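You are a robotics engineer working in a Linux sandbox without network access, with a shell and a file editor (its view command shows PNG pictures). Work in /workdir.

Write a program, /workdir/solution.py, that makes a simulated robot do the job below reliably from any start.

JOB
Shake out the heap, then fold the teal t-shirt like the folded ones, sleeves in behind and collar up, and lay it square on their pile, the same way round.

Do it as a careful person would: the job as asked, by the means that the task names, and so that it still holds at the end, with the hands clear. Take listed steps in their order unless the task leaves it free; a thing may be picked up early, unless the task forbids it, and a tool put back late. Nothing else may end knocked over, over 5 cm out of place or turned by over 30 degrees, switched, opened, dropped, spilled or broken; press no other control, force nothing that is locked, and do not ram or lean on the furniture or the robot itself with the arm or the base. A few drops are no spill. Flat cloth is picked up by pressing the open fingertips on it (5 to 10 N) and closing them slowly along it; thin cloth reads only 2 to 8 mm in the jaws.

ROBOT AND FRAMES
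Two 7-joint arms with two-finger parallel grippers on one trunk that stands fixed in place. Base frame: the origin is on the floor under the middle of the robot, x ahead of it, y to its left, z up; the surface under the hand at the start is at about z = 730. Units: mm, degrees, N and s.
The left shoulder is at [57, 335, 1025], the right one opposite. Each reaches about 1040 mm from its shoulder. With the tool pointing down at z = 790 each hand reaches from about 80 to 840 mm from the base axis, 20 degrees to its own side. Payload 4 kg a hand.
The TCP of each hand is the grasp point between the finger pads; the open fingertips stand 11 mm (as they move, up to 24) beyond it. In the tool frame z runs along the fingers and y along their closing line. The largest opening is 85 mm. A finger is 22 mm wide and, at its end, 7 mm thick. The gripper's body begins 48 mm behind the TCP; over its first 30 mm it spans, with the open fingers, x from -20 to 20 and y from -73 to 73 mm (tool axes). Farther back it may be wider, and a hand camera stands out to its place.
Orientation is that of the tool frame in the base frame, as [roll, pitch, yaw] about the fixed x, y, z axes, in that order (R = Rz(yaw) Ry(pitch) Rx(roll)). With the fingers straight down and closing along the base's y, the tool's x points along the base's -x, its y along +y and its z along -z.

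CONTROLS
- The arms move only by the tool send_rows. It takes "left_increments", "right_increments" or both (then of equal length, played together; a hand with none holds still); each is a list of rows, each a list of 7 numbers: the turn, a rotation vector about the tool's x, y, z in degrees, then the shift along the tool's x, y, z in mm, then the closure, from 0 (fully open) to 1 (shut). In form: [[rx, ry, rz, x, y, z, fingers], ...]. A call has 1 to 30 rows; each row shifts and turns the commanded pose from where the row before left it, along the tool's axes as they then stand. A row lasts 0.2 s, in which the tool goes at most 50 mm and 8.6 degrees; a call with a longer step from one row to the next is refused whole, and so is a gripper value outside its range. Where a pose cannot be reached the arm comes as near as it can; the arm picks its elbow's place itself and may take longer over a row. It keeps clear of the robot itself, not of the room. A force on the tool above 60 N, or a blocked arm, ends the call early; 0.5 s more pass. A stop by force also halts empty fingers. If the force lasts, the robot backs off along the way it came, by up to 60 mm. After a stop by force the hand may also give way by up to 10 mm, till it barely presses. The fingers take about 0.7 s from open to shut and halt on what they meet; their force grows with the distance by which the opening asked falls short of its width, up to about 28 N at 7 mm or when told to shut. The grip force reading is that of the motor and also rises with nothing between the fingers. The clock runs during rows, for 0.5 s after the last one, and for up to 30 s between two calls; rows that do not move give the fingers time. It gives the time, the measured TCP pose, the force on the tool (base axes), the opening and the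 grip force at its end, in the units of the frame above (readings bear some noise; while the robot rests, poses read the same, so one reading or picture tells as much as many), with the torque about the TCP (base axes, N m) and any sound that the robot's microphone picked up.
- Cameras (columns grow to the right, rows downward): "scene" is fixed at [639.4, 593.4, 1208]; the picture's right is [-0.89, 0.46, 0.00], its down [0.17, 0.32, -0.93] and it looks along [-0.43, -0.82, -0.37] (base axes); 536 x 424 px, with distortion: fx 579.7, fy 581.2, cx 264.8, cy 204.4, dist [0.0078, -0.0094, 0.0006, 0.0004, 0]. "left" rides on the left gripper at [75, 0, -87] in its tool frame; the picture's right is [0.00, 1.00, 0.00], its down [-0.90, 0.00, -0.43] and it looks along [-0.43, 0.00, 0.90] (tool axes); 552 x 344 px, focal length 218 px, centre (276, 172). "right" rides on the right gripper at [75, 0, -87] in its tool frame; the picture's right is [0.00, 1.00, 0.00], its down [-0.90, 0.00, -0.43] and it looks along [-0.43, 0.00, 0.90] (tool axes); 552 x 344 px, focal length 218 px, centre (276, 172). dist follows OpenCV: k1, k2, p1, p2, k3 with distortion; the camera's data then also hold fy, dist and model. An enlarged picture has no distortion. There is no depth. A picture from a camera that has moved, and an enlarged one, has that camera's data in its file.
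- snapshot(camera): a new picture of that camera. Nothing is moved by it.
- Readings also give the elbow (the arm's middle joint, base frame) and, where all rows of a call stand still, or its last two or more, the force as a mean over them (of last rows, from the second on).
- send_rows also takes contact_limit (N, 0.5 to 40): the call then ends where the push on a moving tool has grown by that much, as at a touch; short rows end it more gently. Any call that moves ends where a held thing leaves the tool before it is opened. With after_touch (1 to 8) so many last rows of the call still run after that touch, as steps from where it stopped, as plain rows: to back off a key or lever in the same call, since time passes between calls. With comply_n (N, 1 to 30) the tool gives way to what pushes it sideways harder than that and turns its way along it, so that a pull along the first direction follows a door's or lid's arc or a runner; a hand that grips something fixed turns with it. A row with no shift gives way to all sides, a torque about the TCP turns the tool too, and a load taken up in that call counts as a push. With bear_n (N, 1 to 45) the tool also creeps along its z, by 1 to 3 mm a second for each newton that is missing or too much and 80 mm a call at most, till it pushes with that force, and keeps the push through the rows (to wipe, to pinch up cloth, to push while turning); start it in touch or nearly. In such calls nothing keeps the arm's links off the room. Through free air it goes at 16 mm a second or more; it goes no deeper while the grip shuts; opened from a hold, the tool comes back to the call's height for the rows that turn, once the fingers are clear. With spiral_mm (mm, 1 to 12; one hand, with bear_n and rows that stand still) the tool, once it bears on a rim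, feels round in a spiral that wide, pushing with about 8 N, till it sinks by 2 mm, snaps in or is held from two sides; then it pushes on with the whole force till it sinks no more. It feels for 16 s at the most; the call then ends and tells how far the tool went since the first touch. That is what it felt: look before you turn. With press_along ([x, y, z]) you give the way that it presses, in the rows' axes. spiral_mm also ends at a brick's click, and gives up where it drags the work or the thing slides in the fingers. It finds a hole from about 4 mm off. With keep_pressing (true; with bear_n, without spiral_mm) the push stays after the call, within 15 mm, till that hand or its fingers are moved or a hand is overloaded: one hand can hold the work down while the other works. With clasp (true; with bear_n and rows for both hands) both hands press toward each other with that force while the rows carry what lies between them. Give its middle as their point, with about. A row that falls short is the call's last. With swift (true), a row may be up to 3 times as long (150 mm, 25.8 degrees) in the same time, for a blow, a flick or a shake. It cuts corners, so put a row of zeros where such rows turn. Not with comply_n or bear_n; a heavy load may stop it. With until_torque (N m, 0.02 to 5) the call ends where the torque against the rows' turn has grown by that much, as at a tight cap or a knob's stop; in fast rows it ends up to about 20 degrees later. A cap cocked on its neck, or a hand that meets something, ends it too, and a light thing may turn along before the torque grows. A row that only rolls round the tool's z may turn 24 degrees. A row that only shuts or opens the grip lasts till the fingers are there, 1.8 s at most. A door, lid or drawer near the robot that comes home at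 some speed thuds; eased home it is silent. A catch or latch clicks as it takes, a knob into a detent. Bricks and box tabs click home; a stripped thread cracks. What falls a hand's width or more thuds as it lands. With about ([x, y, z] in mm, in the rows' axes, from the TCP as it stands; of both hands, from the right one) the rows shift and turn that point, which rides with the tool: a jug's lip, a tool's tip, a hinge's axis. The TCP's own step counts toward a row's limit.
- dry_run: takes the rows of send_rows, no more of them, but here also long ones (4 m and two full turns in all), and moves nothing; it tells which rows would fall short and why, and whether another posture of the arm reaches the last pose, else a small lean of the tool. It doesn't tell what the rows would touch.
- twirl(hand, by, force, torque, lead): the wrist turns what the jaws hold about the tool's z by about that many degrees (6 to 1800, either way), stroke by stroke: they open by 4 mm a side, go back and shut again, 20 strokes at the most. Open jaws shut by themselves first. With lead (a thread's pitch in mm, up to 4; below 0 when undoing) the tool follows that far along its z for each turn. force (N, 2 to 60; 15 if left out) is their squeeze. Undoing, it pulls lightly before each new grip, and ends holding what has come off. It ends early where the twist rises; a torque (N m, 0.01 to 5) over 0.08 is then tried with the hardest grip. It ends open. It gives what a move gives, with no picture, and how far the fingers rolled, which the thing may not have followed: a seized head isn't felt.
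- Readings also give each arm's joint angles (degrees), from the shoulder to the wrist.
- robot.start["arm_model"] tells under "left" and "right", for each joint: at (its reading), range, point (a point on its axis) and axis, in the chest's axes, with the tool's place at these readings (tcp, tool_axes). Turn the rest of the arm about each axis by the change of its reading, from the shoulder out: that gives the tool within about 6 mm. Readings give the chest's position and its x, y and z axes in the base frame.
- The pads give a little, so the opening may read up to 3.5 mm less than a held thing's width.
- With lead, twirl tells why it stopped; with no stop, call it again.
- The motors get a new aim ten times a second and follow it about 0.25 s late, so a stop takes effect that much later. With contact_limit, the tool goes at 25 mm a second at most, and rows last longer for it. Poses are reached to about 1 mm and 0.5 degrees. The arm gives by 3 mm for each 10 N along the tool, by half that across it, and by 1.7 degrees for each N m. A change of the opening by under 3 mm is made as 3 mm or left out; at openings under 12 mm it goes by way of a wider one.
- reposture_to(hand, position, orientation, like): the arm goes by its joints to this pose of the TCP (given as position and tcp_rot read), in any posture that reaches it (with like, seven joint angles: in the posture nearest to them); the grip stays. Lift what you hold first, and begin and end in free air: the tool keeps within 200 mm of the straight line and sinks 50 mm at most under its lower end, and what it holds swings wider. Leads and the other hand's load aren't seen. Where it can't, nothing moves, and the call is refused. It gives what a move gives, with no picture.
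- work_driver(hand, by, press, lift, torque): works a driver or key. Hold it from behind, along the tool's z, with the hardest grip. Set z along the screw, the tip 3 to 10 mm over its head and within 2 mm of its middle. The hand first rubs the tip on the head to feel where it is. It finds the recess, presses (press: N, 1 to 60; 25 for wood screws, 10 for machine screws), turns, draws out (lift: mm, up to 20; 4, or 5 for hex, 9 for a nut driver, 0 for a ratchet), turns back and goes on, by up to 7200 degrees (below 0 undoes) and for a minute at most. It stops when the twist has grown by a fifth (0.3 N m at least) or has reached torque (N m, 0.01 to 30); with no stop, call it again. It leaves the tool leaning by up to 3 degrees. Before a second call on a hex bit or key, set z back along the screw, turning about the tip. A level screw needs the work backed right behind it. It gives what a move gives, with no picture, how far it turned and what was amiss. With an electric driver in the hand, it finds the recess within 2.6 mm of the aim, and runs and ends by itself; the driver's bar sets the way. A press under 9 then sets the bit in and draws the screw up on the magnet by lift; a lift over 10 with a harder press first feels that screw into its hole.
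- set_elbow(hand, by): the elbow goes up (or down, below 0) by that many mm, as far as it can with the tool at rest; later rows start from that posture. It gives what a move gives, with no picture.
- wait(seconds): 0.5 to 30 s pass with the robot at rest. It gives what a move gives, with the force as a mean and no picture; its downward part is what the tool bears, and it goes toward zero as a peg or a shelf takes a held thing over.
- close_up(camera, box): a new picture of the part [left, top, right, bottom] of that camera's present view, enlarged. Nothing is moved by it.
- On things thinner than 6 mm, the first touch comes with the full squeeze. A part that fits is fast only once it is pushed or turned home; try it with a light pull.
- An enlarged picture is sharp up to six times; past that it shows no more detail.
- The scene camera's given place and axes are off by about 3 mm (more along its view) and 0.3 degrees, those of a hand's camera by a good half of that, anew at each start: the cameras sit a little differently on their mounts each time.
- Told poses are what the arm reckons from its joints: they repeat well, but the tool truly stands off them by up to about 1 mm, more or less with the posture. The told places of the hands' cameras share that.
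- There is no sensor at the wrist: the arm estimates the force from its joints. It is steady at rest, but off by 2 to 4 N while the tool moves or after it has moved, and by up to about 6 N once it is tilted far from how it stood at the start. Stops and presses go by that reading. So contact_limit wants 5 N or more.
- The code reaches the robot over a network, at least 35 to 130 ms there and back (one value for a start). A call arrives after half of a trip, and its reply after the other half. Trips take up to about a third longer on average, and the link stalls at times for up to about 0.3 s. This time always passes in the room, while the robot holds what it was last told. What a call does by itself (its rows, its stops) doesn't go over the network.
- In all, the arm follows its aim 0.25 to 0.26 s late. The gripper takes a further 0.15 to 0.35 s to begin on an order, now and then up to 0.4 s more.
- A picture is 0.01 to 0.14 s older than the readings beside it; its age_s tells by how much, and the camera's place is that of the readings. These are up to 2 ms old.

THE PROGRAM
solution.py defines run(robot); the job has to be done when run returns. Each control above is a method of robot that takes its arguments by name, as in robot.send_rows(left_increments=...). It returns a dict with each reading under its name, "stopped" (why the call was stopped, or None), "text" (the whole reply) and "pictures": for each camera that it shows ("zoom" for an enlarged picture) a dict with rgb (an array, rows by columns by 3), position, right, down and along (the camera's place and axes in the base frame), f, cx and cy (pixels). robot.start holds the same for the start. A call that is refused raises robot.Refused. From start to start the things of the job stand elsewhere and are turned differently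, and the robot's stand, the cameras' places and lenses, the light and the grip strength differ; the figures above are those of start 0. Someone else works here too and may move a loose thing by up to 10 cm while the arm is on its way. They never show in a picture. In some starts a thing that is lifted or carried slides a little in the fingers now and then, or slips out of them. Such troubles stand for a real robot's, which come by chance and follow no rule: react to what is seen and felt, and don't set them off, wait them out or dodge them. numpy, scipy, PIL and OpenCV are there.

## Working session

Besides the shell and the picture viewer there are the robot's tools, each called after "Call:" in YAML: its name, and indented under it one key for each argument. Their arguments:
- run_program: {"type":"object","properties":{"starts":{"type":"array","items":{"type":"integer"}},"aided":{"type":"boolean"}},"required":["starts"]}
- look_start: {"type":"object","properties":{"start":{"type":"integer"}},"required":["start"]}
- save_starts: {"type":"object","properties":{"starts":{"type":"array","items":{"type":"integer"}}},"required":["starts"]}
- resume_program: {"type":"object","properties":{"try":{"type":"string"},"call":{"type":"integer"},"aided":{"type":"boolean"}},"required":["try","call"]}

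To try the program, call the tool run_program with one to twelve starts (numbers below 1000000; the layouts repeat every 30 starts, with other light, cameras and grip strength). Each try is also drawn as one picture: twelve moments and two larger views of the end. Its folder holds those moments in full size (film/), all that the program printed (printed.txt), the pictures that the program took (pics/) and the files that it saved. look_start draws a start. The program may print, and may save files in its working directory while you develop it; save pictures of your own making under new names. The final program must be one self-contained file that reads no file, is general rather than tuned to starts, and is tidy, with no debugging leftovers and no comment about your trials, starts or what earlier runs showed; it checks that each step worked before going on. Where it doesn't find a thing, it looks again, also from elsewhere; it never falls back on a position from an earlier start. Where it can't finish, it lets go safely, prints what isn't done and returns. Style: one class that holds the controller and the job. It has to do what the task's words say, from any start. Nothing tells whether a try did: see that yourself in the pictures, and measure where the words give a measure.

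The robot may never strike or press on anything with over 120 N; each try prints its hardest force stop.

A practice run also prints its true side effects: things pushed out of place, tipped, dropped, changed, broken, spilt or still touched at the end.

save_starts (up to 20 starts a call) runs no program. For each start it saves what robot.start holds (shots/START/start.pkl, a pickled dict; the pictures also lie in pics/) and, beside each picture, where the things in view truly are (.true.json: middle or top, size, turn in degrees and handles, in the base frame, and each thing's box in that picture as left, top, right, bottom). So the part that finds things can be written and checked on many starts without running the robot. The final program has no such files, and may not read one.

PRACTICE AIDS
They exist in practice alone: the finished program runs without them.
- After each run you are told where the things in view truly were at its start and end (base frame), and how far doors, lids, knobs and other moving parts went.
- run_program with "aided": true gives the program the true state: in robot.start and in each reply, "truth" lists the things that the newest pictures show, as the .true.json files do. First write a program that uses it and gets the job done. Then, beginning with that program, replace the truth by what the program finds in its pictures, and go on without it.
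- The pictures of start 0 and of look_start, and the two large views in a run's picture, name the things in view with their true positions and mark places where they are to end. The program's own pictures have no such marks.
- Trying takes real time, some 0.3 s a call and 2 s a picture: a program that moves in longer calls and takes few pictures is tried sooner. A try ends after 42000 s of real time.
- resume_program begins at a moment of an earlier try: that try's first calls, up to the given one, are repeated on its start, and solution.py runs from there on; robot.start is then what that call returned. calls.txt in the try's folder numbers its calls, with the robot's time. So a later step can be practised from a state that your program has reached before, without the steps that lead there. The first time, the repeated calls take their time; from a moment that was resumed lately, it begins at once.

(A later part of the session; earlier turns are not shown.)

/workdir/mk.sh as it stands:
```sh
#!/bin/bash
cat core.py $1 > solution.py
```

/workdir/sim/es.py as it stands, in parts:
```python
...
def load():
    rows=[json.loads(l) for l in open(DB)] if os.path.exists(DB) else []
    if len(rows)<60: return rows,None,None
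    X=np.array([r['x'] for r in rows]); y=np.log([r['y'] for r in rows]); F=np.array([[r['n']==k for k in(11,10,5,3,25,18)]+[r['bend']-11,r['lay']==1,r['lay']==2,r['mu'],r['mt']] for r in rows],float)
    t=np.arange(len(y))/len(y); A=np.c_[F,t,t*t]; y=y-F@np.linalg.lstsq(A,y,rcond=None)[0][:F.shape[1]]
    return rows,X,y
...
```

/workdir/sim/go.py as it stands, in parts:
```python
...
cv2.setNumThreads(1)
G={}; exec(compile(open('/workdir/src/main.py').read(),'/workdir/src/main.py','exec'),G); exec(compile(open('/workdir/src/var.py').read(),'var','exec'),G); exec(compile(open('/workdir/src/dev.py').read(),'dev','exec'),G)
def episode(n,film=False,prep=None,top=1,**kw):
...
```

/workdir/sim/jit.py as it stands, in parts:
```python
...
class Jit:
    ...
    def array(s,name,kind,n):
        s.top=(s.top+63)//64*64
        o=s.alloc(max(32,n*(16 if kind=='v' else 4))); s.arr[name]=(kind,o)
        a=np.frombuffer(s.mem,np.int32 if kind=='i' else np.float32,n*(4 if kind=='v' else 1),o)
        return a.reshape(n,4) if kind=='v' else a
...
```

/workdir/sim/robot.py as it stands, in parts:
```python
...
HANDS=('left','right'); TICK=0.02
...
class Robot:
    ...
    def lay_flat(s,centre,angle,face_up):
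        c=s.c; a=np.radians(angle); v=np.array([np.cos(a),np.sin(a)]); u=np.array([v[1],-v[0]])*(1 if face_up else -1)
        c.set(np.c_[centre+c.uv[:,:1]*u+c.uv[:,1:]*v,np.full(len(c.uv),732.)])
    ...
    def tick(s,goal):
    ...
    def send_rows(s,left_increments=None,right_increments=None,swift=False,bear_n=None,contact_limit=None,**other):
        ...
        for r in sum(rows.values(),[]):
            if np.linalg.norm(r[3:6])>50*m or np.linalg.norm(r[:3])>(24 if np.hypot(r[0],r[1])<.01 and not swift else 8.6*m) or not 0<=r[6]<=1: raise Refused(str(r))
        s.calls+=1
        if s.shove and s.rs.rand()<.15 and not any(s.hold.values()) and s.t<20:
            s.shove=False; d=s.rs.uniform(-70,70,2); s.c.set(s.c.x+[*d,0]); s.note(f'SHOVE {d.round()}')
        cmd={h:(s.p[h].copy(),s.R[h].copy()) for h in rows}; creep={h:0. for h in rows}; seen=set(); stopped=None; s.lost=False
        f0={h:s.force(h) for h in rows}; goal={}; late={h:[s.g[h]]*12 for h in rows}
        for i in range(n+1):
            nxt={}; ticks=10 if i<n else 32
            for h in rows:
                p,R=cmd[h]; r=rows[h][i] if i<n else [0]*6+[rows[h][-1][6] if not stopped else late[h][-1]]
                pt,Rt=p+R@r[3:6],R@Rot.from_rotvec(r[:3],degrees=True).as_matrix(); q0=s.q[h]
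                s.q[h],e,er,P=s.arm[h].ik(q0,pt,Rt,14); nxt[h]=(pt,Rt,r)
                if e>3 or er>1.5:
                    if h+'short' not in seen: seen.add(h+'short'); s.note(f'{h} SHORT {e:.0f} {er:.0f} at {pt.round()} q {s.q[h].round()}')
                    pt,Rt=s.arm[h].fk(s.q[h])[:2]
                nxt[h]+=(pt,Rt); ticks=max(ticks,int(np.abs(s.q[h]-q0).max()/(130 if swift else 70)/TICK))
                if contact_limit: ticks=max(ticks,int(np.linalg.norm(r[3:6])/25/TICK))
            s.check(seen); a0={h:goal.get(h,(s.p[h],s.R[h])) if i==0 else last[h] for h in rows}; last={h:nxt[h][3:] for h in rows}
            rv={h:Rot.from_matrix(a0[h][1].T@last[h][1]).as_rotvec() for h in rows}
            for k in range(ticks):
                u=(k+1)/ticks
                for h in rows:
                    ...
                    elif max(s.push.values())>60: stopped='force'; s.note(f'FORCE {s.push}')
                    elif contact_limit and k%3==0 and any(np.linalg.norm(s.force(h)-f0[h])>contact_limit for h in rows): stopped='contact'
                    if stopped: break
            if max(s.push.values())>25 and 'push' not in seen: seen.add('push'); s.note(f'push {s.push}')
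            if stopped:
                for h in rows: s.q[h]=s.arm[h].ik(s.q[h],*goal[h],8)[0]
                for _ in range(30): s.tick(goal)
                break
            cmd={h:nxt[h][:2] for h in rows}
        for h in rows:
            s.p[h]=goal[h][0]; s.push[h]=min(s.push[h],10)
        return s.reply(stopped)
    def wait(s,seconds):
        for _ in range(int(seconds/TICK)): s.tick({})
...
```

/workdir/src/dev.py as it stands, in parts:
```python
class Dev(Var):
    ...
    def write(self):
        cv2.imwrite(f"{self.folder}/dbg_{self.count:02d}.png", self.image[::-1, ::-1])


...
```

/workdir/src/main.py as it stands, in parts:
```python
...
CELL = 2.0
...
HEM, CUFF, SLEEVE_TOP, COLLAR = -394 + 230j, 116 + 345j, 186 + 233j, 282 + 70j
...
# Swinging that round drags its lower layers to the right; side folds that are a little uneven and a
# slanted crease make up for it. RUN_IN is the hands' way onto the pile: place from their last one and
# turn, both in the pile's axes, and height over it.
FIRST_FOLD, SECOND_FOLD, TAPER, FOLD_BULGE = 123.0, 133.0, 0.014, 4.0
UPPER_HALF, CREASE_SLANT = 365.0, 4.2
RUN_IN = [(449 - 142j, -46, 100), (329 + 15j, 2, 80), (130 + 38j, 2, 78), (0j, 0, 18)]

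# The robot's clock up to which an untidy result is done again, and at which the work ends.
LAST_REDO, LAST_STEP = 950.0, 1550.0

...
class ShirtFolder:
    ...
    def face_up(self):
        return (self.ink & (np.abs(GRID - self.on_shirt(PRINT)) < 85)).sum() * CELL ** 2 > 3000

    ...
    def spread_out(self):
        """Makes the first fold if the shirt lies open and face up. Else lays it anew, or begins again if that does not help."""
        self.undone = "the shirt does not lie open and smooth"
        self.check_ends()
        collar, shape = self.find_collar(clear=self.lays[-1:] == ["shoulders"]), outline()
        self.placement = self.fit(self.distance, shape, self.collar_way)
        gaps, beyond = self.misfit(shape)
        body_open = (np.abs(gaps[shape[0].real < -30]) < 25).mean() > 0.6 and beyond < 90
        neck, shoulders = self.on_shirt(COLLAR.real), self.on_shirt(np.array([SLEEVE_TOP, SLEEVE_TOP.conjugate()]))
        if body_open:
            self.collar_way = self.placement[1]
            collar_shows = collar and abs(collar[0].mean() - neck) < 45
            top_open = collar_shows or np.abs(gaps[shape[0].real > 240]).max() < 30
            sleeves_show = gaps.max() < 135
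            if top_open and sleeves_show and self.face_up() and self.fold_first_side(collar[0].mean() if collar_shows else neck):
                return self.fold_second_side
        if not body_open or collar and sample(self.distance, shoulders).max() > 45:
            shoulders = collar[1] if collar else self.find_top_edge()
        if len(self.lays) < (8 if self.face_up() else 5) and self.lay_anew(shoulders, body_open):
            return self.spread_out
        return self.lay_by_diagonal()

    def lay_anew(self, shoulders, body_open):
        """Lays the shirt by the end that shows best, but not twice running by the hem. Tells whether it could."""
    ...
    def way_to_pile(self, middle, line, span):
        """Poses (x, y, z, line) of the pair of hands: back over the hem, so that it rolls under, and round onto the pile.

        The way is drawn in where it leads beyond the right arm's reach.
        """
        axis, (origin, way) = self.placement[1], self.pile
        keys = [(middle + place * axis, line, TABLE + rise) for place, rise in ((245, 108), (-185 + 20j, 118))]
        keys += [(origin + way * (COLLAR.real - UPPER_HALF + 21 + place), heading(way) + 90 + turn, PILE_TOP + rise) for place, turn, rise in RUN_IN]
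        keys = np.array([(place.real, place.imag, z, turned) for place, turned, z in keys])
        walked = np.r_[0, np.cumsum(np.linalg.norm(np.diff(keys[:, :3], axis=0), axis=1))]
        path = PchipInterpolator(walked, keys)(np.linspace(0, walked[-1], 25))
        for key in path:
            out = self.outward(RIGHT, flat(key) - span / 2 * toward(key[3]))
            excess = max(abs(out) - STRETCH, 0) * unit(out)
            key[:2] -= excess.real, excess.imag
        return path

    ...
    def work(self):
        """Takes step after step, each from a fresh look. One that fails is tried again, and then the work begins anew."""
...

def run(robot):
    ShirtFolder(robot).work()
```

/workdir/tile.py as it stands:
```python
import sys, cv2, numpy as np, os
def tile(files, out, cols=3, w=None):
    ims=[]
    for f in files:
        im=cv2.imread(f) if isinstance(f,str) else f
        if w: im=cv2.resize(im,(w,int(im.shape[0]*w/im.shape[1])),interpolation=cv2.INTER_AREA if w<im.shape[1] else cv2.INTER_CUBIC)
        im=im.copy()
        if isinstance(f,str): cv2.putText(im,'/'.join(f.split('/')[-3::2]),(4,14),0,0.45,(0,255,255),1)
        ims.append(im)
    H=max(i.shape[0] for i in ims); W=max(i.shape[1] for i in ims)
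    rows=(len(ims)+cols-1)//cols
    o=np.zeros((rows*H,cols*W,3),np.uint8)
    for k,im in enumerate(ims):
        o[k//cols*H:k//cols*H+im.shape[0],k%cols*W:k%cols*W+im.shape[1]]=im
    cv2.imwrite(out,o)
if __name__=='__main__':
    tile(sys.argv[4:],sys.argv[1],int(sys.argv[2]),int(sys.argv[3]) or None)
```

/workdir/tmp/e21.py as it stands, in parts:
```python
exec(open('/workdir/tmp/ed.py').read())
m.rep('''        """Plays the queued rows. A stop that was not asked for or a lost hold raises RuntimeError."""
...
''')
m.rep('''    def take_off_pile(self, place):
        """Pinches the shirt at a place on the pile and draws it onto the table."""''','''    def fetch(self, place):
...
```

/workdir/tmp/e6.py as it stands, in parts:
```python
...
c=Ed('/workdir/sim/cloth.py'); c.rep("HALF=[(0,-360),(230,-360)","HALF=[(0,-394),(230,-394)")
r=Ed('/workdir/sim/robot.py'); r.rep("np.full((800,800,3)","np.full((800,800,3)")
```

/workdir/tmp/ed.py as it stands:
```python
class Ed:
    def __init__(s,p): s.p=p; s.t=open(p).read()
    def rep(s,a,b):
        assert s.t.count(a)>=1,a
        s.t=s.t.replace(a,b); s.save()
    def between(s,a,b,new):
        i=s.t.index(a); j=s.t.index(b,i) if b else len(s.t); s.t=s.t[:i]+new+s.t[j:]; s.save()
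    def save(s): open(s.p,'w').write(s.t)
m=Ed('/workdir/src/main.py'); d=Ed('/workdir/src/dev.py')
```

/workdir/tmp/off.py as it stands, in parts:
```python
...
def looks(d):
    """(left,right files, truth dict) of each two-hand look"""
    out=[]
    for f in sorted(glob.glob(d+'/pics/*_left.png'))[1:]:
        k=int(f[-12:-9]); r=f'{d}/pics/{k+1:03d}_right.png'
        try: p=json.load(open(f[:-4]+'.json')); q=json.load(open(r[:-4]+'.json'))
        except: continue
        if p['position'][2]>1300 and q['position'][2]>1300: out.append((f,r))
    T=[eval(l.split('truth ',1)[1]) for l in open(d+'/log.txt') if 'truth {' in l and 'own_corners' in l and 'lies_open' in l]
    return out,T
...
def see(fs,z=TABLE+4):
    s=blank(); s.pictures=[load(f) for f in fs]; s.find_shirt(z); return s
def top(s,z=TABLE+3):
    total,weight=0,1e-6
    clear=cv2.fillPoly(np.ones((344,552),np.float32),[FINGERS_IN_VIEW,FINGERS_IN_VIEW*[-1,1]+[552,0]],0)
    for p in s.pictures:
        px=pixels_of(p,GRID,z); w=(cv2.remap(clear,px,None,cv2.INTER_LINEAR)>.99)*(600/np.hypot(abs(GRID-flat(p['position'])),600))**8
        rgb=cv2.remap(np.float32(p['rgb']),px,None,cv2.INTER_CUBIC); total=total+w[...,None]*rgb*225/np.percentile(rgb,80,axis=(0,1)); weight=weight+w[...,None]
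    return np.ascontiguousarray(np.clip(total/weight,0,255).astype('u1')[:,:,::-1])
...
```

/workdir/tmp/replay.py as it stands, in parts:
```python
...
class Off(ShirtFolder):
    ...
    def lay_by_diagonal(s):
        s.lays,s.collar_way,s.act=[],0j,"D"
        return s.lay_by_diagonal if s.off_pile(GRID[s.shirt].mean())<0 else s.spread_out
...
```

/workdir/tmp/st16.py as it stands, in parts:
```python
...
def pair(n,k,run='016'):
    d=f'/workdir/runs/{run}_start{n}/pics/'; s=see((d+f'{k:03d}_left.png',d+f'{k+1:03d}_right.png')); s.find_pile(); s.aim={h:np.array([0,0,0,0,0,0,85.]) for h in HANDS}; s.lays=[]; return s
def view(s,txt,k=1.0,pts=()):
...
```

```bash
cd /workdir/tmp; python3 replay.py 016 "range(120,132)" 1 > r16.txt; awk '{print}' r16.txt | cut -c1-90; python3 - <<'EOF'
from off import *
ims=[]
for run,n,ks in (('018',133,(203,222)),('018',135,(228,252,348,365,384,449,469))):
    for k in ks:
        d=f'/workdir/runs/{run}_start{n}/pics/'; s=see([d+f'{k:03d}_left.png',d+f'{k+1:03d}_right.png']); im=top(s); im=np.clip(255*(im/255.)**.7,0,255).astype('u1')
        im=np.ascontiguousarray(im[::-1,::-1][20:400,170:650]); cv2.putText(im,f'{n} {k}',(3,16),0,.6,(0,0,255),2); ims.append(im)
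tile(ims,'s1.png',3)
EOF
```

```text
120 90 [] 0 area 184 collar False ink 0 > Sn span 400 real S
120 134 ['shoulders'] 1 area 262 collar False ink 7228 > Hf span 406 real H/F
120 168 ['hem'] 2 area 314 collar True ink 12696 > F span 613 real H/F
121 90 [] 0 area 169 collar True ink 11028 > Sf span 440 real S
121 131 ['shoulders'] 1 area 284 collar False ink 12532 > Hn span 416 real H/F
121 170 ['hem'] 2 area 311 collar True ink 12352 > F span 620 real H/F
121 287 [] 0 area 216 collar True ink 11472 > Sf span 436 real S
121 325 ['shoulders'] 1 area 311 collar True ink 12336 > Hn span 418 real H/F
121 365 ['hem'] 2 area 315 collar True ink 12512 > F span 621 real H/F
121 402 ['hem'] 2 area 312 collar True ink 12004 > F span 616 real H/F
121 442 ['hem'] 2 area 309 collar True ink 11320 > F span 612 real H/F
121 578 [] 0 area 172 collar False ink 4292 > Hn span 315 real H/F
121 614 ['hem'] 1 area 183 collar False ink 0 > Sn span 266 real S
121 655 ['shoulders'] 2 area 215 collar False ink 5992 > Hf span 230 real H/F
121 689 ['hem'] 3 area 236 collar True ink 10668 > Sn span 263 real S
121 723 ['shoulders'] 4 area 213 collar False ink 10900 > Hf span 239 real H/F
121 758 ['hem'] 5 area 182 collar False ink 9020 > D span {} real D
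121 829 [] 0 area 120 collar False ink 5012 > Hn span 305 real H/F
121 868 ['hem'] 1 area 248 collar False ink 0 > Sn span 357 real S
121 908 ['shoulders'] 2 area 261 collar False ink 10260 > Hf span 400 real H/F
121 939 ['hem'] 3 area 310 collar True ink 12024 > F span 600 real H/F
122 88 [] 0 area 112 collar True ink 0 > Sn span 225 real S
122 129 ['shoulders'] 1 area 94 collar False ink 0 > Sn span 314 real S
122 163 ['shoulders'] 2 area 185 collar False ink 2712 > Hf span 354 real H/F
122 196 ['hem'] 3 area 291 collar True ink 11972 > Sn span 434 real S
122 237 ['shoulders'] 4 area 279 collar False ink 11980 > Hf span 416 real H/F
122 271 ['hem'] 5 area 321 collar True ink 12180 > F span 622 real H/F
123 92 [] 0 area 172 collar True ink 0 > Sn span 438 real S
123 133 ['shoulders'] 1 area 152 collar False ink 0 > Sn span 568 real H/F
123 166 ['shoulders'] 2 area 152 collar False ink 0 > Sn span 497 real H/F
123 203 ['shoulders'] 3 area 277 collar True ink 0 > Sf span 456 real S
123 242 ['shoulders'] 4 area 264 collar False ink 11072 > Hn span 415 real H/F
123 281 ['hem'] 5 area 300 collar True ink 11768 > F span 585 real H/F
124 87 [] 0 area 198 collar False ink 0 > Sn span 431 real S
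124 130 ['shoulders'] 1 area 280 collar False ink 12072 > Hf span 419 real H/F
124 165 ['hem'] 2 area 319 collar True ink 12692 > F span 613 real H/F
125 87 [] 0 area 102 collar False ink 0 > Hn span 296 real H/F
125 134 ['hem'] 1 area 170 collar False ink 0 > Sn span 253 real S
125 172 ['shoulders'] 2 area 193 collar False ink 10536 > Hf span 307 real H/F
125 202 ['hem'] 3 area 218 collar False ink 10364 > Sn span 219 real S
125 241 ['shoulders'] 4 area 189 collar True ink 8516 > Hf span 306 real H/F
125 272 ['hem'] 5 area 222 collar True ink 11992 > Sn span 262 real S
125 305 ['shoulders'] 6 area 210 collar True ink 11372 > Hf span 250 real S
125 337 ['hem'] 7 area 215 collar True ink 12040 > Sn span 321 real D
125 413 ['shoulders'] 8 area 178 collar False ink 8104 > D span {} real S
125 451 [] 0 area 127 collar True ink 6432 > Sn span 261 real S
125 490 ['shoulders'] 1 area 104 collar False ink 348 > Sn span 325 real S
125 525 ['shoulders'] 2 area 115 collar False ink 104 > Sn span 338 real S
125 561 ['shoulders'] 3 area 114 collar False ink 0 > Sn span 358 real S
125 597 ['shoulders'] 4 area 119 collar False ink 0 > Sn span 392 real D
125 667 ['shoulders'] 5 area 169 collar True ink 0 > D span {} real S
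125 705 [] 0 area 131 collar False ink 132 > Hn span 312 real S
125 742 ['hem'] 1 area 143 collar False ink 0 > Sn span 612 real S
125 779 ['shoulders'] 2 area 265 collar False ink 5740 > Hf span 426 real H/F
125 810 ['hem'] 3 area 318 collar True ink 12444 > F span 615 real H/F
126 87 [] 0 area 126 collar False ink 0 > Hn span 358 real H/F
126 124 ['hem'] 1 area 195 collar True ink 9916 > Sf span 425 real S
126 163 ['shoulders'] 2 area 258 collar False ink 9088 > Hn span 413 real H/F
126 201 ['hem'] 3 area 315 collar True ink 12024 > F span 614 real H/F
127 93 [] 0 area 161 collar False ink 8148 > Hn span 456 real H/F
127 132 ['hem'] 1 area 279 collar True ink 0 > Sn span 464 real S
127 175 ['shoulders'] 2 area 291 collar True ink 11556 > Sf span 396 real S
127 212 ['shoulders'] 3 area 299 collar True ink 11448 > Hn span 420 real H/F
127 251 ['hem'] 4 area 304 collar True ink 11504 > F span 611 real H/F
128 86 [] 0 area 250 collar True ink 0 > Hn span 408 real H/F
128 122 ['hem'] 1 area 261 collar True ink 11940 > Sf span 401 real S
128 162 ['shoulders'] 2 area 284 collar True ink 11516 > Hn span 434 real H/F
128 202 ['hem'] 3 area 310 collar True ink 12008 > F span 614 real H/F
128 361 [] 0 area 220 collar True ink 11080 > Sf span 458 real S
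128 401 ['shoulders'] 1 area 313 collar True ink 11788 > Hn span 414 real H/F
128 440 ['hem'] 2 area 316 collar True ink 11732 > F span 613 real H/F
129 85 [] 0 area 200 collar True ink 11596 > Sf span 420 real S
129 123 ['shoulders'] 1 area 280 collar True ink 11484 > Hn span 404 real H/F
129 160 ['hem'] 2 area 311 collar True ink 11832 > F span 607 real H/F
130 91 [] 0 area 96 collar False ink 0 > D span {} real D
130 167 [] 0 area 202 collar True ink 0 > Sn span 402 real S
130 203 ['shoulders'] 1 area 266 collar False ink 12144 > Hf span 410 real H/F
130 236 ['hem'] 2 area 314 collar True ink 12432 > F span 612 real H/F
130 398 [] 0 area 175 collar False ink 0 > Hn span 355 real H/F
130 436 ['hem'] 1 area 217 collar False ink 7392 > Sf span 246 real S
130 472 ['shoulders'] 2 area 202 collar True ink 6136 > Hn span 315 real S
130 508 ['hem'] 3 area 182 collar False ink 0 > Sf span 282 real H/F
130 544 ['shoulders'] 4 area 251 collar False ink 0 > Hn span 395 real S
130 579 ['hem'] 5 area 264 collar True ink 11840 > Sf span 412 real S
130 616 ['shoulders'] 6 area 294 collar False ink 11656 > Hn span 416 real H/F
130 653 ['hem'] 7 area 313 collar True ink 12476 > F span 617 real H/F
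131 84 [] 0 area 208 collar True ink 11536 > Sf span 437 real S
131 122 ['shoulders'] 1 area 286 collar False ink 12388 > Hn span 402 real H/F
131 159 ['hem'] 2 area 320 collar True ink 12252 > F span 630 real H/F
```

View /workdir/tmp/s1.png

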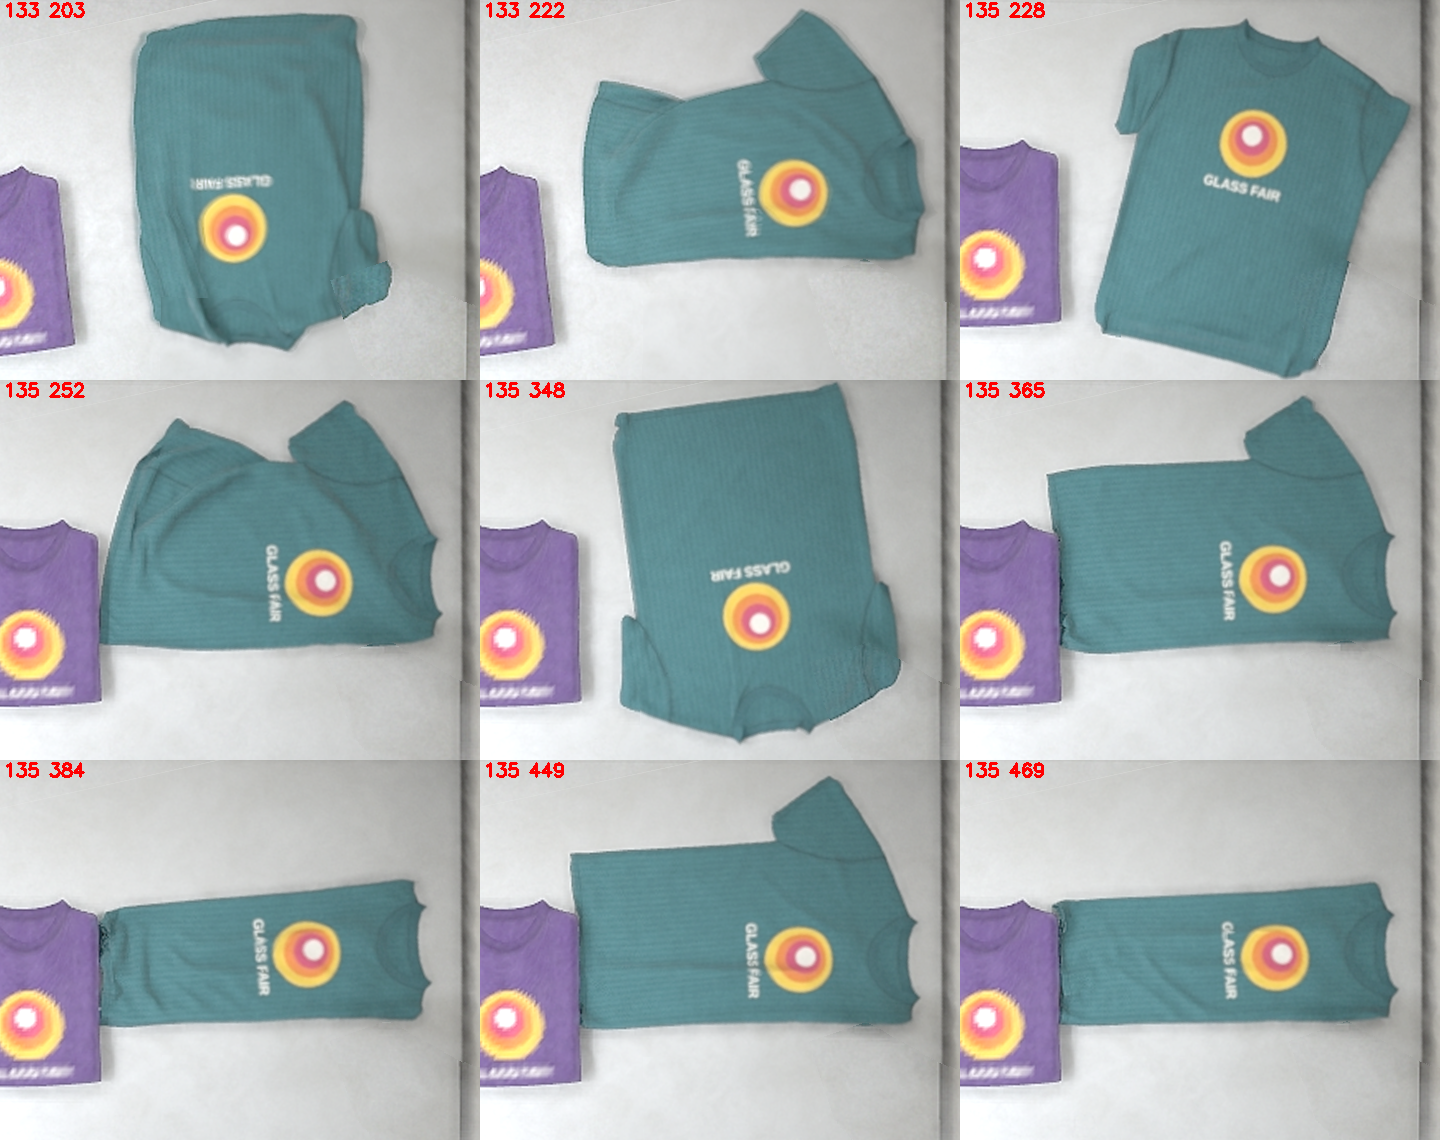

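```bash
cd /workdir; cat > tmp/e22.py <<'EOF'
exec(open('/workdir/tmp/ed.py').read())
m.rep('''slanted crease make up for it. RUN_IN is the hands' way onto the pile: place from their last one and
# turn, both in the pile's axes, and height over it.''','''slanted crease make up for it. RUN_IN is the hands' way onto the pile: place from where the crease
# belongs and turn, both in the pile's axes, and height over it.''')
m.rep('RUN_IN = [(449 - 142j, -46, 100), (329 + 15j, 2, 80), (130 + 38j, 2, 78), (0j, 0, 18)]',
      'RUN_IN = [(470 - 142j, -46, 100), (350 + 15j, 2, 80), (152 + 37j, 2, 78), (24 - 4j, 0, 18)]')
m.rep('(COLLAR.real - UPPER_HALF + 21 + place)','(COLLAR.real - UPPER_HALF + place)')
m.rep('LAST_REDO, LAST_STEP = 950.0, 1550.0','LAST_REDO, LAST_STEP = 1100.0, 1700.0')
m.rep('''        if len(self.lays) < (8 if self.face_up() else 5) and self.lay_anew(shoulders, body_open):
            return self.spread_out
        return self.lay_by_diagonal()
''','''        if len(self.lays) < self.lays_allowed() and self.lay_anew(shoulders, body_open):
            return self.spread_out
        return self.lay_by_diagonal()

    def lays_allowed(self):
        """How many lays are worth trying before beginning anew: the more of the table the shirt covers, the more."""
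        return np.clip((self.shirt.sum() * CELL ** 2 - 85000) / 20000, 4, 10 if self.face_up() else 5)
''')
d.rep('take_off_pile','fetch')
r=Ed('/workdir/sim/robot.py')
r.rep('''            cmd={h:nxt[h][:2] for h in rows}
''','''            cmd={h:nxt[h][:2] for h in rows}
            if short:
                for _ in range(30): s.tick(goal)
                break
''')
r.rep('nxt={}; ticks=10 if i<n else 32','nxt={}; ticks=10 if i<n else 32; short=False')
r.rep('''                if e>3 or er>1.5:
''','''                short|=e>12 or er>6
                if e>3 or er>1.5:
''')
EOF
python3 tmp/e22.py; cat src/var.py | head -20; cd sim; cat > ly.py <<'EOF'
from go import *
os.environ['Q']='1'
def trial(n,stretch):
    G['STRETCH']=stretch
    def prep(r,s):
        r.lay_flat(np.array([650,-100])+r.rs.uniform(-10,10,2),-12+r.rs.uniform(-3,3),True); s.collar_way=1+0j
        real=s.lay_by_diagonal
        def first(): s.lay_by_diagonal=real; return s.spread_out()
        s.lay_by_diagonal=first; G['LAST_STEP']=130; G['LAST_REDO']=0; s.work()
    r,s=episode(n,prep=prep,heap=False,cloth=dict(bend=11))
    x,y,a=json.load(open('piles.json'))[str(n%30)]; p=(r.c.x[:,0]+1j*r.c.x[:,1]-complex(x,y))/np.exp(1j*np.radians(a))
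    E=[(p.imag[(p.real>lo)&(p.real<hi)].max(initial=-999),p.imag[(p.real>lo)&(p.real<hi)].min(initial=999)) for lo,hi in ((-170,-100),(-40,30),(70,140))]
    print(n,(x,y,a),stretch,'mid',[round((u+v)/2) for u,v in E],'width',[round(u-v) for u,v in E],'ends',round(p.real.min()),round(p.real.max()),[w[:40] for w in r.warn][:4],flush=True)
import json
for n,st in eval(sys.argv[1]): trial(n,st)
EOF
(python3 ly.py "[(20,1005),(20,2000),(10,1005),(10,2000),(14,1005),(14,2000)]" > /tmp/l1.txt 2>&1 &  python3 ly.py "[(18,1005),(18,925),(48,1005),(48,925),(17,1005),(17,905)]" > /tmp/l2.txt 2>&1; wait); grep -v "^Not done" /tmp/l1.txt /tmp/l2.txt
```

```text
class Var(ShirtFolder):
    pass
/tmp/l1.txt:20 (516.0, 516.0, 20.0) 1005 mid [5, 11, 13] width [297, 290, 289] ends -194 181 []
/tmp/l1.txt:20 (516.0, 516.0, 20.0) 2000 mid [6, 8, 11] width [289, 282, 273] ends -194 181 ['right SHORT 10 1 at [745. 443. 857.] q [']
/tmp/l1.txt:10 (474.0, 523.0, 22.0) 1005 mid [-2, -1, 5] width [284, 280, 292] ends -191 181 []
/tmp/l1.txt:10 (474.0, 523.0, 22.0) 2000 mid [-1, 5, 10] width [287, 281, 277] ends -193 180 []
/tmp/l1.txt:14 (507.0, 475.0, 20.0) 1005 mid [-1, -7, -10] width [265, 275, 291] ends -189 179 []
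/tmp/l1.txt:14 (507.0, 475.0, 20.0) 2000 mid [-5, -10, -17] width [274, 279, 293] ends -189 174 []
/tmp/l2.txt:18 (506.0, 417.0, 20.0) 1005 mid [6, 14, 24] width [286, 279, 269] ends -196 180 []
/tmp/l2.txt:18 (506.0, 417.0, 20.0) 925 mid [0, 6, 14] width [294, 295, 287] ends -196 183 []
/tmp/l2.txt:48 (506.0, 417.0, 20.0) 1005 mid [10, 16, 14] width [299, 297, 294] ends -181 191 []
/tmp/l2.txt:48 (506.0, 417.0, 20.0) 925 mid [7, 5, 0] width [302, 304, 314] ends -192 182 []
/tmp/l2.txt:17 (458.0, 455.0, 15.0) 1005 mid [9, 12, 10] width [297, 300, 288] ends -199 180 []
/tmp/l2.txt:17 (458.0, 455.0, 15.0) 905 mid [11, 6, 11] width [290, 289, 292] ends -197 181 []
```

```bash
cd /workdir/sim; cat > fe.py <<'EOF'
from go import *
def prep(r,s):
    r.lay_flat(np.array([650,-100]),-12,True); x=r.c.x.copy(); m=x.mean(0); x[:,:2]=(x[:,:2]-m[:2])*[.33,.6]+[840,500]; x[:,2]+=r.rs.uniform(0,15,len(x)); r.c.set(x)
    G['LAST_STEP']=60; s.work(); print('middle',r.c.x.mean(0).round())
episode(20,prep=prep,heap=False,cloth=dict(bend=11))
EOF
(python3 fe.py > /tmp/l1.txt 2>&1; python3 go.py "[24,26]" >> /tmp/l1.txt 2>&1) > /dev/null 2>&1 &
cd /workdir; python3 - <<'EOF'
old=open('runs/019_start140/solution.py').read()
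t=open('src/main.py').read()
t=t[:t.index('def run(robot):')]+old[old.index('class Spy:'):].replace('(2000,1005)','(2000,)').replace("        for i,row in enumerate(s.queue): print('row',i,{h:row[h][[0,1,2,3,6]].round().tolist() for h in HANDS})\n","")
open('solution.py','w').write(t)
EOF
tail -12 solution.py
```

```text
        s.release(-30 * s.pile[1])
        s.send()
def run(robot):
    global STRETCH
    s=T(Spy(robot))
    for STRETCH in (2000,):
        print('==== stretch',STRETCH)
        try:
            s.go({h:s.look_pose(h) for h in HANDS}); s.tail()
        except Exception as e:
            print('error',repr(e)); s.put_down()
    raise RuntimeError('arm test only')
```

Call:
resume_program:
  try: "018_start140"
  call: 2

```text
start 140: the program crashed; ended at 47 s after 9 calls; force stops 0; side effects: none; picture: runs/020_start140/film.png
truly, at the start (base frame, mm): teal t-shirt middle [430.0, 29.0, 784.0], its own corners (two of the hem, then the upper outer ends) [[348.0, 68.0, 732.0], [373.0, 50.0, 732.0], [342.0, -20.0, 756.0], [353.0, -13.0, 731.0]], the middle of its top edge [460.0, 19.0, 817.0], 10% lying open
truly, at the end (base frame, mm): teal t-shirt middle [446.0, 19.0, 768.0], its own corners (two of the hem, then the upper outer ends) [[348.0, 68.0, 732.0], [373.0, 50.0, 732.0], [345.0, -28.0, 764.0], [351.0, -15.0, 737.0]], the middle of its top edge [504.0, -41.0, 769.0], 15% lying open; folded purple t-shirt middle [516.0, 516.0, 759.0], turned -70.0 degrees; folded grey t-shirt middle [526.0, 521.0, 739.0], turned -73.0 degrees
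 stopped None L [659.3, -53.8, 909.6] R [470.9, -69.5, 908.7] RJ [50.3, 22.9, 13.9, 110.8, 12.4, 29.9, -43.1] LJ [36.5, 62.0, 16.7, 29.3, -14.5, 85.0, -33.2]
     text: []
send_rows 3 swift clock 28.2 stopped None L [660.1, -53.9, 788.4] R [471.1, -69.7, 786.2] RJ [51.6, 38.1, 16.7, 117.6, 12.8, 8.1, -47.9] LJ [36.7, 71.7, 18.1, 29.7, -17.1, 79.1, -32.5]
     text: ["left joints allow a turn about the tool's z of: [220.0, -150.0]", "right joints allow a turn about the tool's z of: [210.0, -280.0]"]
send_rows 2  clock 29.6 stopped None L [660.6, -52.8, 787.9] R [471.1, -69.8, 786.3] RJ [51.3, 38.0, 16.3, 117.2, 13.0, 8.9, -47.4] LJ [36.6, 71.8, 18.1, 29.7, -17.1, 79.1, -32.4]
     text: ["left joints allow a turn about the tool's z of: [220.0, -150.0]", "right joints allow a turn about the tool's z of: [210.0, -280.0]"]
send_rows 30 swift clock 37.6 stopped None L [734.7, 649.5, 880.3] R [758.5, 421.2, 863.6] RJ [43.0, 98.1, 0.8, 3.0, 76.0, -13.9, -44.5] LJ [-19.9, 66.0, 27.5, 27.6, -26.2, 80.1, -64.2]
     text: ['right hand out of reach, approached as far as the arm can: row 21 (row 21: joint 4 at its end (1 is at the shoulder); short by 25.0 mm and 8.0 degrees)', "left joints allow a turn about the tool's z of: [250.0, -110.0]", "right joints allow a turn about the tool's z of: [130.0, -220.0]"]
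send_rows 16 swift clock 40.8 stopped None L [663.7, 670.3, 872.7] R [741.4, 434.7, 859.5] RJ [44.1, 98.6, 6.0, 2.6, 71.0, -14.9, -39.7] LJ [-23.0, 65.2, 28.7, 30.5, -25.7, 87.6, -70.5]
     text: ['right hand out of reach, approached as far as the arm can: row 1 (row 1: joint 4 at its end (1 is at the shoulder); short by 44.0 mm and 11.0 degrees)', "left joints allow a turn about the tool's z of: [260.0, -110.0]", "right joints allow a turn about the tool's z of: [130.0, -220.0]"]
send_rows 15 swift clock 47.2 stopped None L [299.8, 538.9, 943.6] R [363.1, 350.4, 944.1] RJ [77.6, 62.6, 53.1, 31.6, 131.2, -83.9, -122.8] LJ [-8.1, 9.5, 38.1, 118.9, -7.1, 53.5, -59.8]
     text: ["left joints allow a turn about the tool's z of: [240.0, -150.0]", "right joints allow a turn about the tool's z of: [50.0, -310.0]"]
Traceback (most recent call last):
  File "solution.py", line 1050, in run
    raise RuntimeError('arm test only')
RuntimeError: arm test only
```

```bash
cd /workdir; cp src/main.py solution.py; cp src/main.py tmp/main_v11.py; sleep 45; cat /tmp/l1.txt; diff tmp/main_v10.py solution.py; python3 -m pyflakes solution.py 2>&1 | head; awk 'length>150' solution.py; pgrep -fa "go.py|fe.py"
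```

```text
Not done: the heap is not shaken out.
middle [391. -92. 752.]
20 {'ok': False, 'edges': [-270.0, -316.0, -684.0, -349.0], 'neck': [-302.0, -678.0], 'up': 0.62, 'top': 0.6, 'wob': 0, 'zmax': 799, 't': 157, 'awake': 76, 'calls': 40} 74s ['left closes without pressing']
30c30
< # a hand may pinch, and the cells of its maps.
---
> # a hand may pinch, how far out it may carry, and the cells of its maps.
32c32
< NEAREST, RIGHTMOST, REACH = 215.0, -418.0, 922.0
---
> NEAREST, RIGHTMOST, REACH, STRETCH = 215.0, -418.0, 922.0, 1005.0
45,46c45,46
< # slanted crease make up for it. RUN_IN is the hands' way onto the pile: place from their last one and
< # turn, both in the pile's axes, and height over it.
---
> # slanted crease make up for it. RUN_IN is the hands' way onto the pile: place from where the crease
> # belongs and turn, both in the pile's axes, and height over it.
49c49
< RUN_IN = [(449 - 142j, -46, 100), (329 + 15j, 2, 80), (130 + 38j, 2, 78), (0j, 0, 18)]
---
> RUN_IN = [(470 - 142j, -46, 100), (350 + 15j, 2, 80), (152 + 37j, 2, 78), (24 - 4j, 0, 18)]
52c52
< LAST_REDO, LAST_STEP = 950.0, 1550.0
---
> LAST_REDO, LAST_STEP = 1100.0, 1700.0
331c331
<         """Plays the queued rows. A stop that was not asked for or a lost hold raises RuntimeError."""
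---
>         """Plays the queued rows, going on after one that falls short. A stop that was not asked for or a lost hold raises RuntimeError."""
338a339,340
>             misses = [sum(np.linalg.norm(row[hand][:3] - self.position(hand)) for hand in hands) for row in batch]
>             reached = np.argmin(misses)
340,341c342
<                 self.queue = []
<                 self.aim = dict(min(batch, key=lambda row: sum(np.linalg.norm(row[hand][:3] - self.position(hand)) for hand in hands)))
---
>                 self.queue, self.aim = [], dict(batch[reached])
344a346,347
>             elif misses[-1] > misses[reached] + 30 and not options:
>                 self.queue = batch[reached + 1:] + self.queue
678,679c681,682
<     def take_off_pile(self, place):
<         """Pinches the shirt at a place on the pile and draws it onto the table."""
---
>     def fetch(self, place):
>         """Pinches the shirt on or near the pile with the left hand and draws it to the middle of the table."""
690,691c693,694
<         if self.off_pile(middle) < 0:
<             self.take_off_pile(middle)
---
>         if self.off_pile(middle) < 0 or abs(self.outward(RIGHT, middle)) > REACH:
>             self.fetch(middle)
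857c860
<         if len(self.lays) < (8 if self.face_up() else 5) and self.lay_anew(shoulders, body_open):
---
>         if len(self.lays) < self.lays_allowed() and self.lay_anew(shoulders, body_open):
860a864,867
>     def lays_allowed(self):
>         """How many lays are worth trying before beginning anew: the more of the table the shirt covers, the more."""
>         return np.clip((self.shirt.sum() * CELL ** 2 - 85000) / 20000, 4, 10 if self.face_up() else 5)
> 
925,926c932,936
<     def way_to_pile(self, middle, line):
<         """Poses (x, y, z, line) of the pair of hands: back over the hem, so that it rolls under, and round onto the pile."""
---
>     def way_to_pile(self, middle, line, span):
>         """Poses (x, y, z, line) of the pair of hands: back over the hem, so that it rolls under, and round onto the pile.
> 
>         The way is drawn in where it leads beyond the right arm's reach.
>         """
929c939
<         keys += [(origin + way * (COLLAR.real - UPPER_HALF + 21 + place), heading(way) + 90 + turn, PILE_TOP + rise) for place, turn, rise in RUN_IN]
---
>         keys += [(origin + way * (COLLAR.real - UPPER_HALF + place), heading(way) + 90 + turn, PILE_TOP + rise) for place, turn, rise in RUN_IN]
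932c942,947
<         return PchipInterpolator(walked, keys)(np.linspace(0, walked[-1], 25))
---
>         path = PchipInterpolator(walked, keys)(np.linspace(0, walked[-1], 25))
>         for key in path:
>             out = self.outward(RIGHT, flat(key) - span / 2 * toward(key[3]))
>             excess = max(abs(out) - STRETCH, 0) * unit(out)
>             key[:2] -= excess.real, excess.imag
>         return path
944c959
<         path = self.way_to_pile(middle, line)
---
>         path = self.way_to_pile(middle, line, span)
python3.13: No module named pyflakes
```

```bash
for i in $(seq 40); do pgrep -f "go.py" >/dev/null || break; sleep 5; done; cat /tmp/l1.txt | cut -c1-400; cd /workdir; cmp solution.py src/main.py && echo same
```

```text
Not done: the heap is not shaken out.
middle [391. -92. 752.]
20 {'ok': False, 'edges': [-270.0, -316.0, -684.0, -349.0], 'neck': [-302.0, -678.0], 'up': 0.62, 'top': 0.6, 'wob': 0, 'zmax': 799, 't': 157, 'awake': 76, 'calls': 40} 74s ['left closes without pressing']
same
```

```bash
cd /workdir; ls tmp/sim/24 | head; grep -v "^   " tmp/sim/24/log.txt | cut -c1-140 | tail -40; cat /tmp/l1.txt | tail -3 | cut -c1-300
```

```text
dbg_01.png
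dbg_02.png
dbg_03.png
dbg_04.png
dbg_05.png
dbg_06.png
dbg_07.png
log.txt
[  101 c  28.2] >> put_down 
[  110 c  29.2] sent 1 | l 410,330,1340 e0,0,0 F0,2,1 w85.0 g0 q4,-6,4,62,0,99,1 el-0,3,-1 | r 330,-390,840 e0,0,0 F0,-1,0 w40.0 g0 q8,18,26
[  128 c  31.2] sent 7 | l 404,330,1472 e-0,-0,0 F1,-0,-0 w40.0 g0 q4,-5,4,39,-0,105,1 el-0,3,-1 | r 330,-390,976 e0,0,0 F-0,1,1 w40.0 g0 q1
[  134 c  37.2] went left | l 410,330,1340 e0,-0,0 F3,-1,2 w40.0 g0 q4,-6,4,62,0,99,1 el-0,3,-1 | r 330,-390,976 e0,0,0 F1,-0,-0 w40.0 g0 q1
[  134 c  43.2] went right | l 410,330,1340 e0,-0,0 F-1,-0,-1 w40.0 g0 q4,-6,4,62,0,99,1 el-0,3,-1 | r 412,-81,1340 e0,-0,0 F-2,1,1 w40.0 g0
[  134 c  44.2] sent 2 | l 410,330,1340 e-0,0,-0 F1,1,-0 w85.0 g0 q4,-6,4,62,0,99,1 el-0,3,-1 | r 412,-81,1340 e-0,0,-0 F-1,0,-0 w85.0 g0 q3
[  134 c  44.2] >> lay_by_diagonal 
[  134 c  44.2] >> pinch ({'right': ((350-348j), (-117))},)
[  134 c  50.4] went right | l 410,330,1340 e-0,0,-0 F-0,2,1 w85.0 g0 q4,-6,4,62,0,99,1 el-0,3,-1 | r 350,-348,910 e0,0,0 F-0,2,0 w85.0 g0 q
[  138 c  51.8] sent 4 | l 410,330,1340 e0,-0,0 F1,1,1 w85.0 g0 q4,-6,4,62,0,99,1 el-0,3,-1 | r 350,-348,763 e0,0,0 F2,5,-7 w40.0 g20 q-2,32
[  159 c  54.3] sent 9 bear_n | l 410,330,1340 e0,0,0 F-1,1,2 w85.0 g0 q4,-6,4,62,0,99,1 el-0,3,-1 | r 350,-348,763 e0,-0,0 F1,3,4 w14.0 g20
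[  159 c  54.3] >> hang_and_trail (86,)
[  232 c  60.9] sent 30 | l 410,330,1340 e0,0,0 F-0,1,1 w85.0 g0 q4,-6,4,62,0,99,1 el-0,3,-1 | r 330,-390,840 e0,0,0 F11,0,-14 w14.0 g20 q-1
[  233 c  60.9] XX lay_by_diagonal RuntimeError('there is no cloth to pinch')
[  233 c  60.9] >> put_down 
[  242 c  61.9] sent 1 | l 410,330,1340 e0,0,0 F-1,1,-1 w85.0 g0 q4,-6,4,62,0,99,1 el-0,3,-1 | r 330,-390,840 e0,0,0 F-1,0,-1 w40.0 g0 q-1,1
[  259 c  63.9] sent 7 | l 404,330,1472 e-0,0,-0 F-2,2,-3 w40.0 g0 q4,-5,4,39,-0,105,1 el-0,3,-1 | r 330,-390,976 e0,0,0 F0,-0,-1 w40.0 g0 q
[  265 c  69.9] went left | l 410,330,1340 e0,-0,0 F-1,-1,-0 w40.0 g0 q4,-6,4,62,0,99,1 el-0,3,-1 | r 330,-390,976 e0,0,0 F1,-0,1 w40.0 g0 q
[  265 c  75.8] went right | l 410,330,1340 e0,-0,0 F1,1,2 w40.0 g0 q4,-6,4,62,0,99,1 el-0,3,-1 | r 412,-81,1340 e0,-0,0 F-1,2,-1 w40.0 g0 q
[  265 c  76.9] sent 2 | l 410,330,1340 e-0,0,-0 F-0,2,-1 w85.0 g0 q4,-6,4,62,0,99,1 el-0,3,-1 | r 412,-81,1340 e-0,0,-0 F-1,2,2 w85.0 g0 q3
[  266 c  76.9] >> lay_by_diagonal 
[  266 c  76.9] >> pinch ({'right': ((324-416j), (134))},)
[  266 c  83.1] went right | l 410,330,1340 e-0,0,-0 F-1,0,0 w85.0 g0 q4,-6,4,62,0,99,1 el-0,3,-1 | r 324,-416,910 e0,0,0 F-1,1,2 w85.0 g0 q
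[  270 c  84.5] sent 4 | l 410,330,1340 e0,-0,0 F-1,-2,0 w85.0 g0 q4,-6,4,62,0,99,1 el-0,3,-1 | r 324,-416,763 e0,0,0 F-1,10,3 w40.0 g20 q-1
[  289 c  87.0] sent 9 bear_n | l 410,330,1340 e0,0,0 F-1,-1,-0 w85.0 g0 q4,-6,4,62,0,99,1 el-0,3,-1 | r 324,-416,763 e0,-0,0 F-9,26,5 w14.0
[  289 c  87.0] >> hang_and_trail (86,)
[  362 c  93.6] sent 30 | l 410,330,1340 e0,0,0 F-1,1,-0 w85.0 g0 q4,-6,4,62,0,99,1 el-0,3,-1 | r 330,-390,840 e0,0,0 F7,-4,-7 w14.0 g20 q-1
[  363 c  93.6] XX lay_by_diagonal RuntimeError('there is no cloth to pinch')
[  363 c  93.6] >> put_down 
[  372 c  94.6] sent 1 | l 410,330,1340 e0,0,0 F1,1,2 w85.0 g0 q4,-6,4,62,0,99,1 el-0,3,-1 | r 330,-390,840 e0,0,0 F-1,-1,1 w40.0 g0 q-1,18,
[  390 c  96.6] sent 7 | l 404,330,1472 e-0,0,-0 F0,-1,-1 w40.0 g0 q4,-5,4,39,-0,105,1 el-0,3,-1 | r 330,-390,976 e0,0,0 F0,0,2 w40.0 g0 q5,
[  397 c 102.6] went left | l 410,330,1340 e0,-0,0 F0,1,2 w40.0 g0 q4,-6,4,62,0,99,1 el-0,3,-1 | r 330,-390,976 e0,0,0 F-3,-0,0 w40.0 g0 q5,
[  397 c 108.5] went right | l 410,330,1340 e0,-0,0 F2,1,-0 w40.0 g0 q4,-6,4,62,0,99,1 el-0,3,-1 | r 412,-81,1340 e0,-0,0 F0,1,-0 w40.0 g0 q
[  397 c 109.6] sent 2 | l 410,330,1340 e-0,0,-0 F-0,-1,-0 w85.0 g0 q4,-6,4,62,0,99,1 el-0,3,-1 | r 412,-81,1340 e-0,0,-0 F0,1,1 w85.0 g0 q3
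[  398 c 109.6] >> lay_by_diagonal 
[  398 c 109.6] >> pinch ({'right': ((342-416j), (0))},)
[  398 c 115.8] went right | l 410,330,1340 e-0,0,-0 F-2,0,-0 w85.0 g0 q4,-6,4,62,0,99,1 el-0,3,-1 | r 342,-416,910 e0,0,0 F-1,2,-0 w85.0 g0
[  403 c 117.2] sent 4 | l 410,330,1340 e0,-0,0 F1,2,1 w85.0 g0 q4,-6,4,62,0,99,1 el-0,3,-1 | r 342,-416,763 e0,0,0 F-8,3,-7 w40.0 g20 q-16,
[  424 c 119.6] sent 9 bear_n | l 410,330,1340 e0,0,0 F-2,-0,1 w85.0 g0 q4,-6,4,62,0,99,1 el-0,3,-1 | r 343,-416,763 e0,0,0 F-8,5,8 w14.0 g2
[  424 c 119.6] >> hang_and_trail (86,)
Not done: the heap is not shaken out.
middle [391. -92. 752.]
20 {'ok': False, 'edges': [-270.0, -316.0, -684.0, -349.0], 'neck': [-302.0, -678.0], 'up': 0.62, 'top': 0.6, 'wob': 0, 'zmax': 799, 't': 157, 'awake': 76, 'calls': 40} 74s ['left closes without pressing']
```

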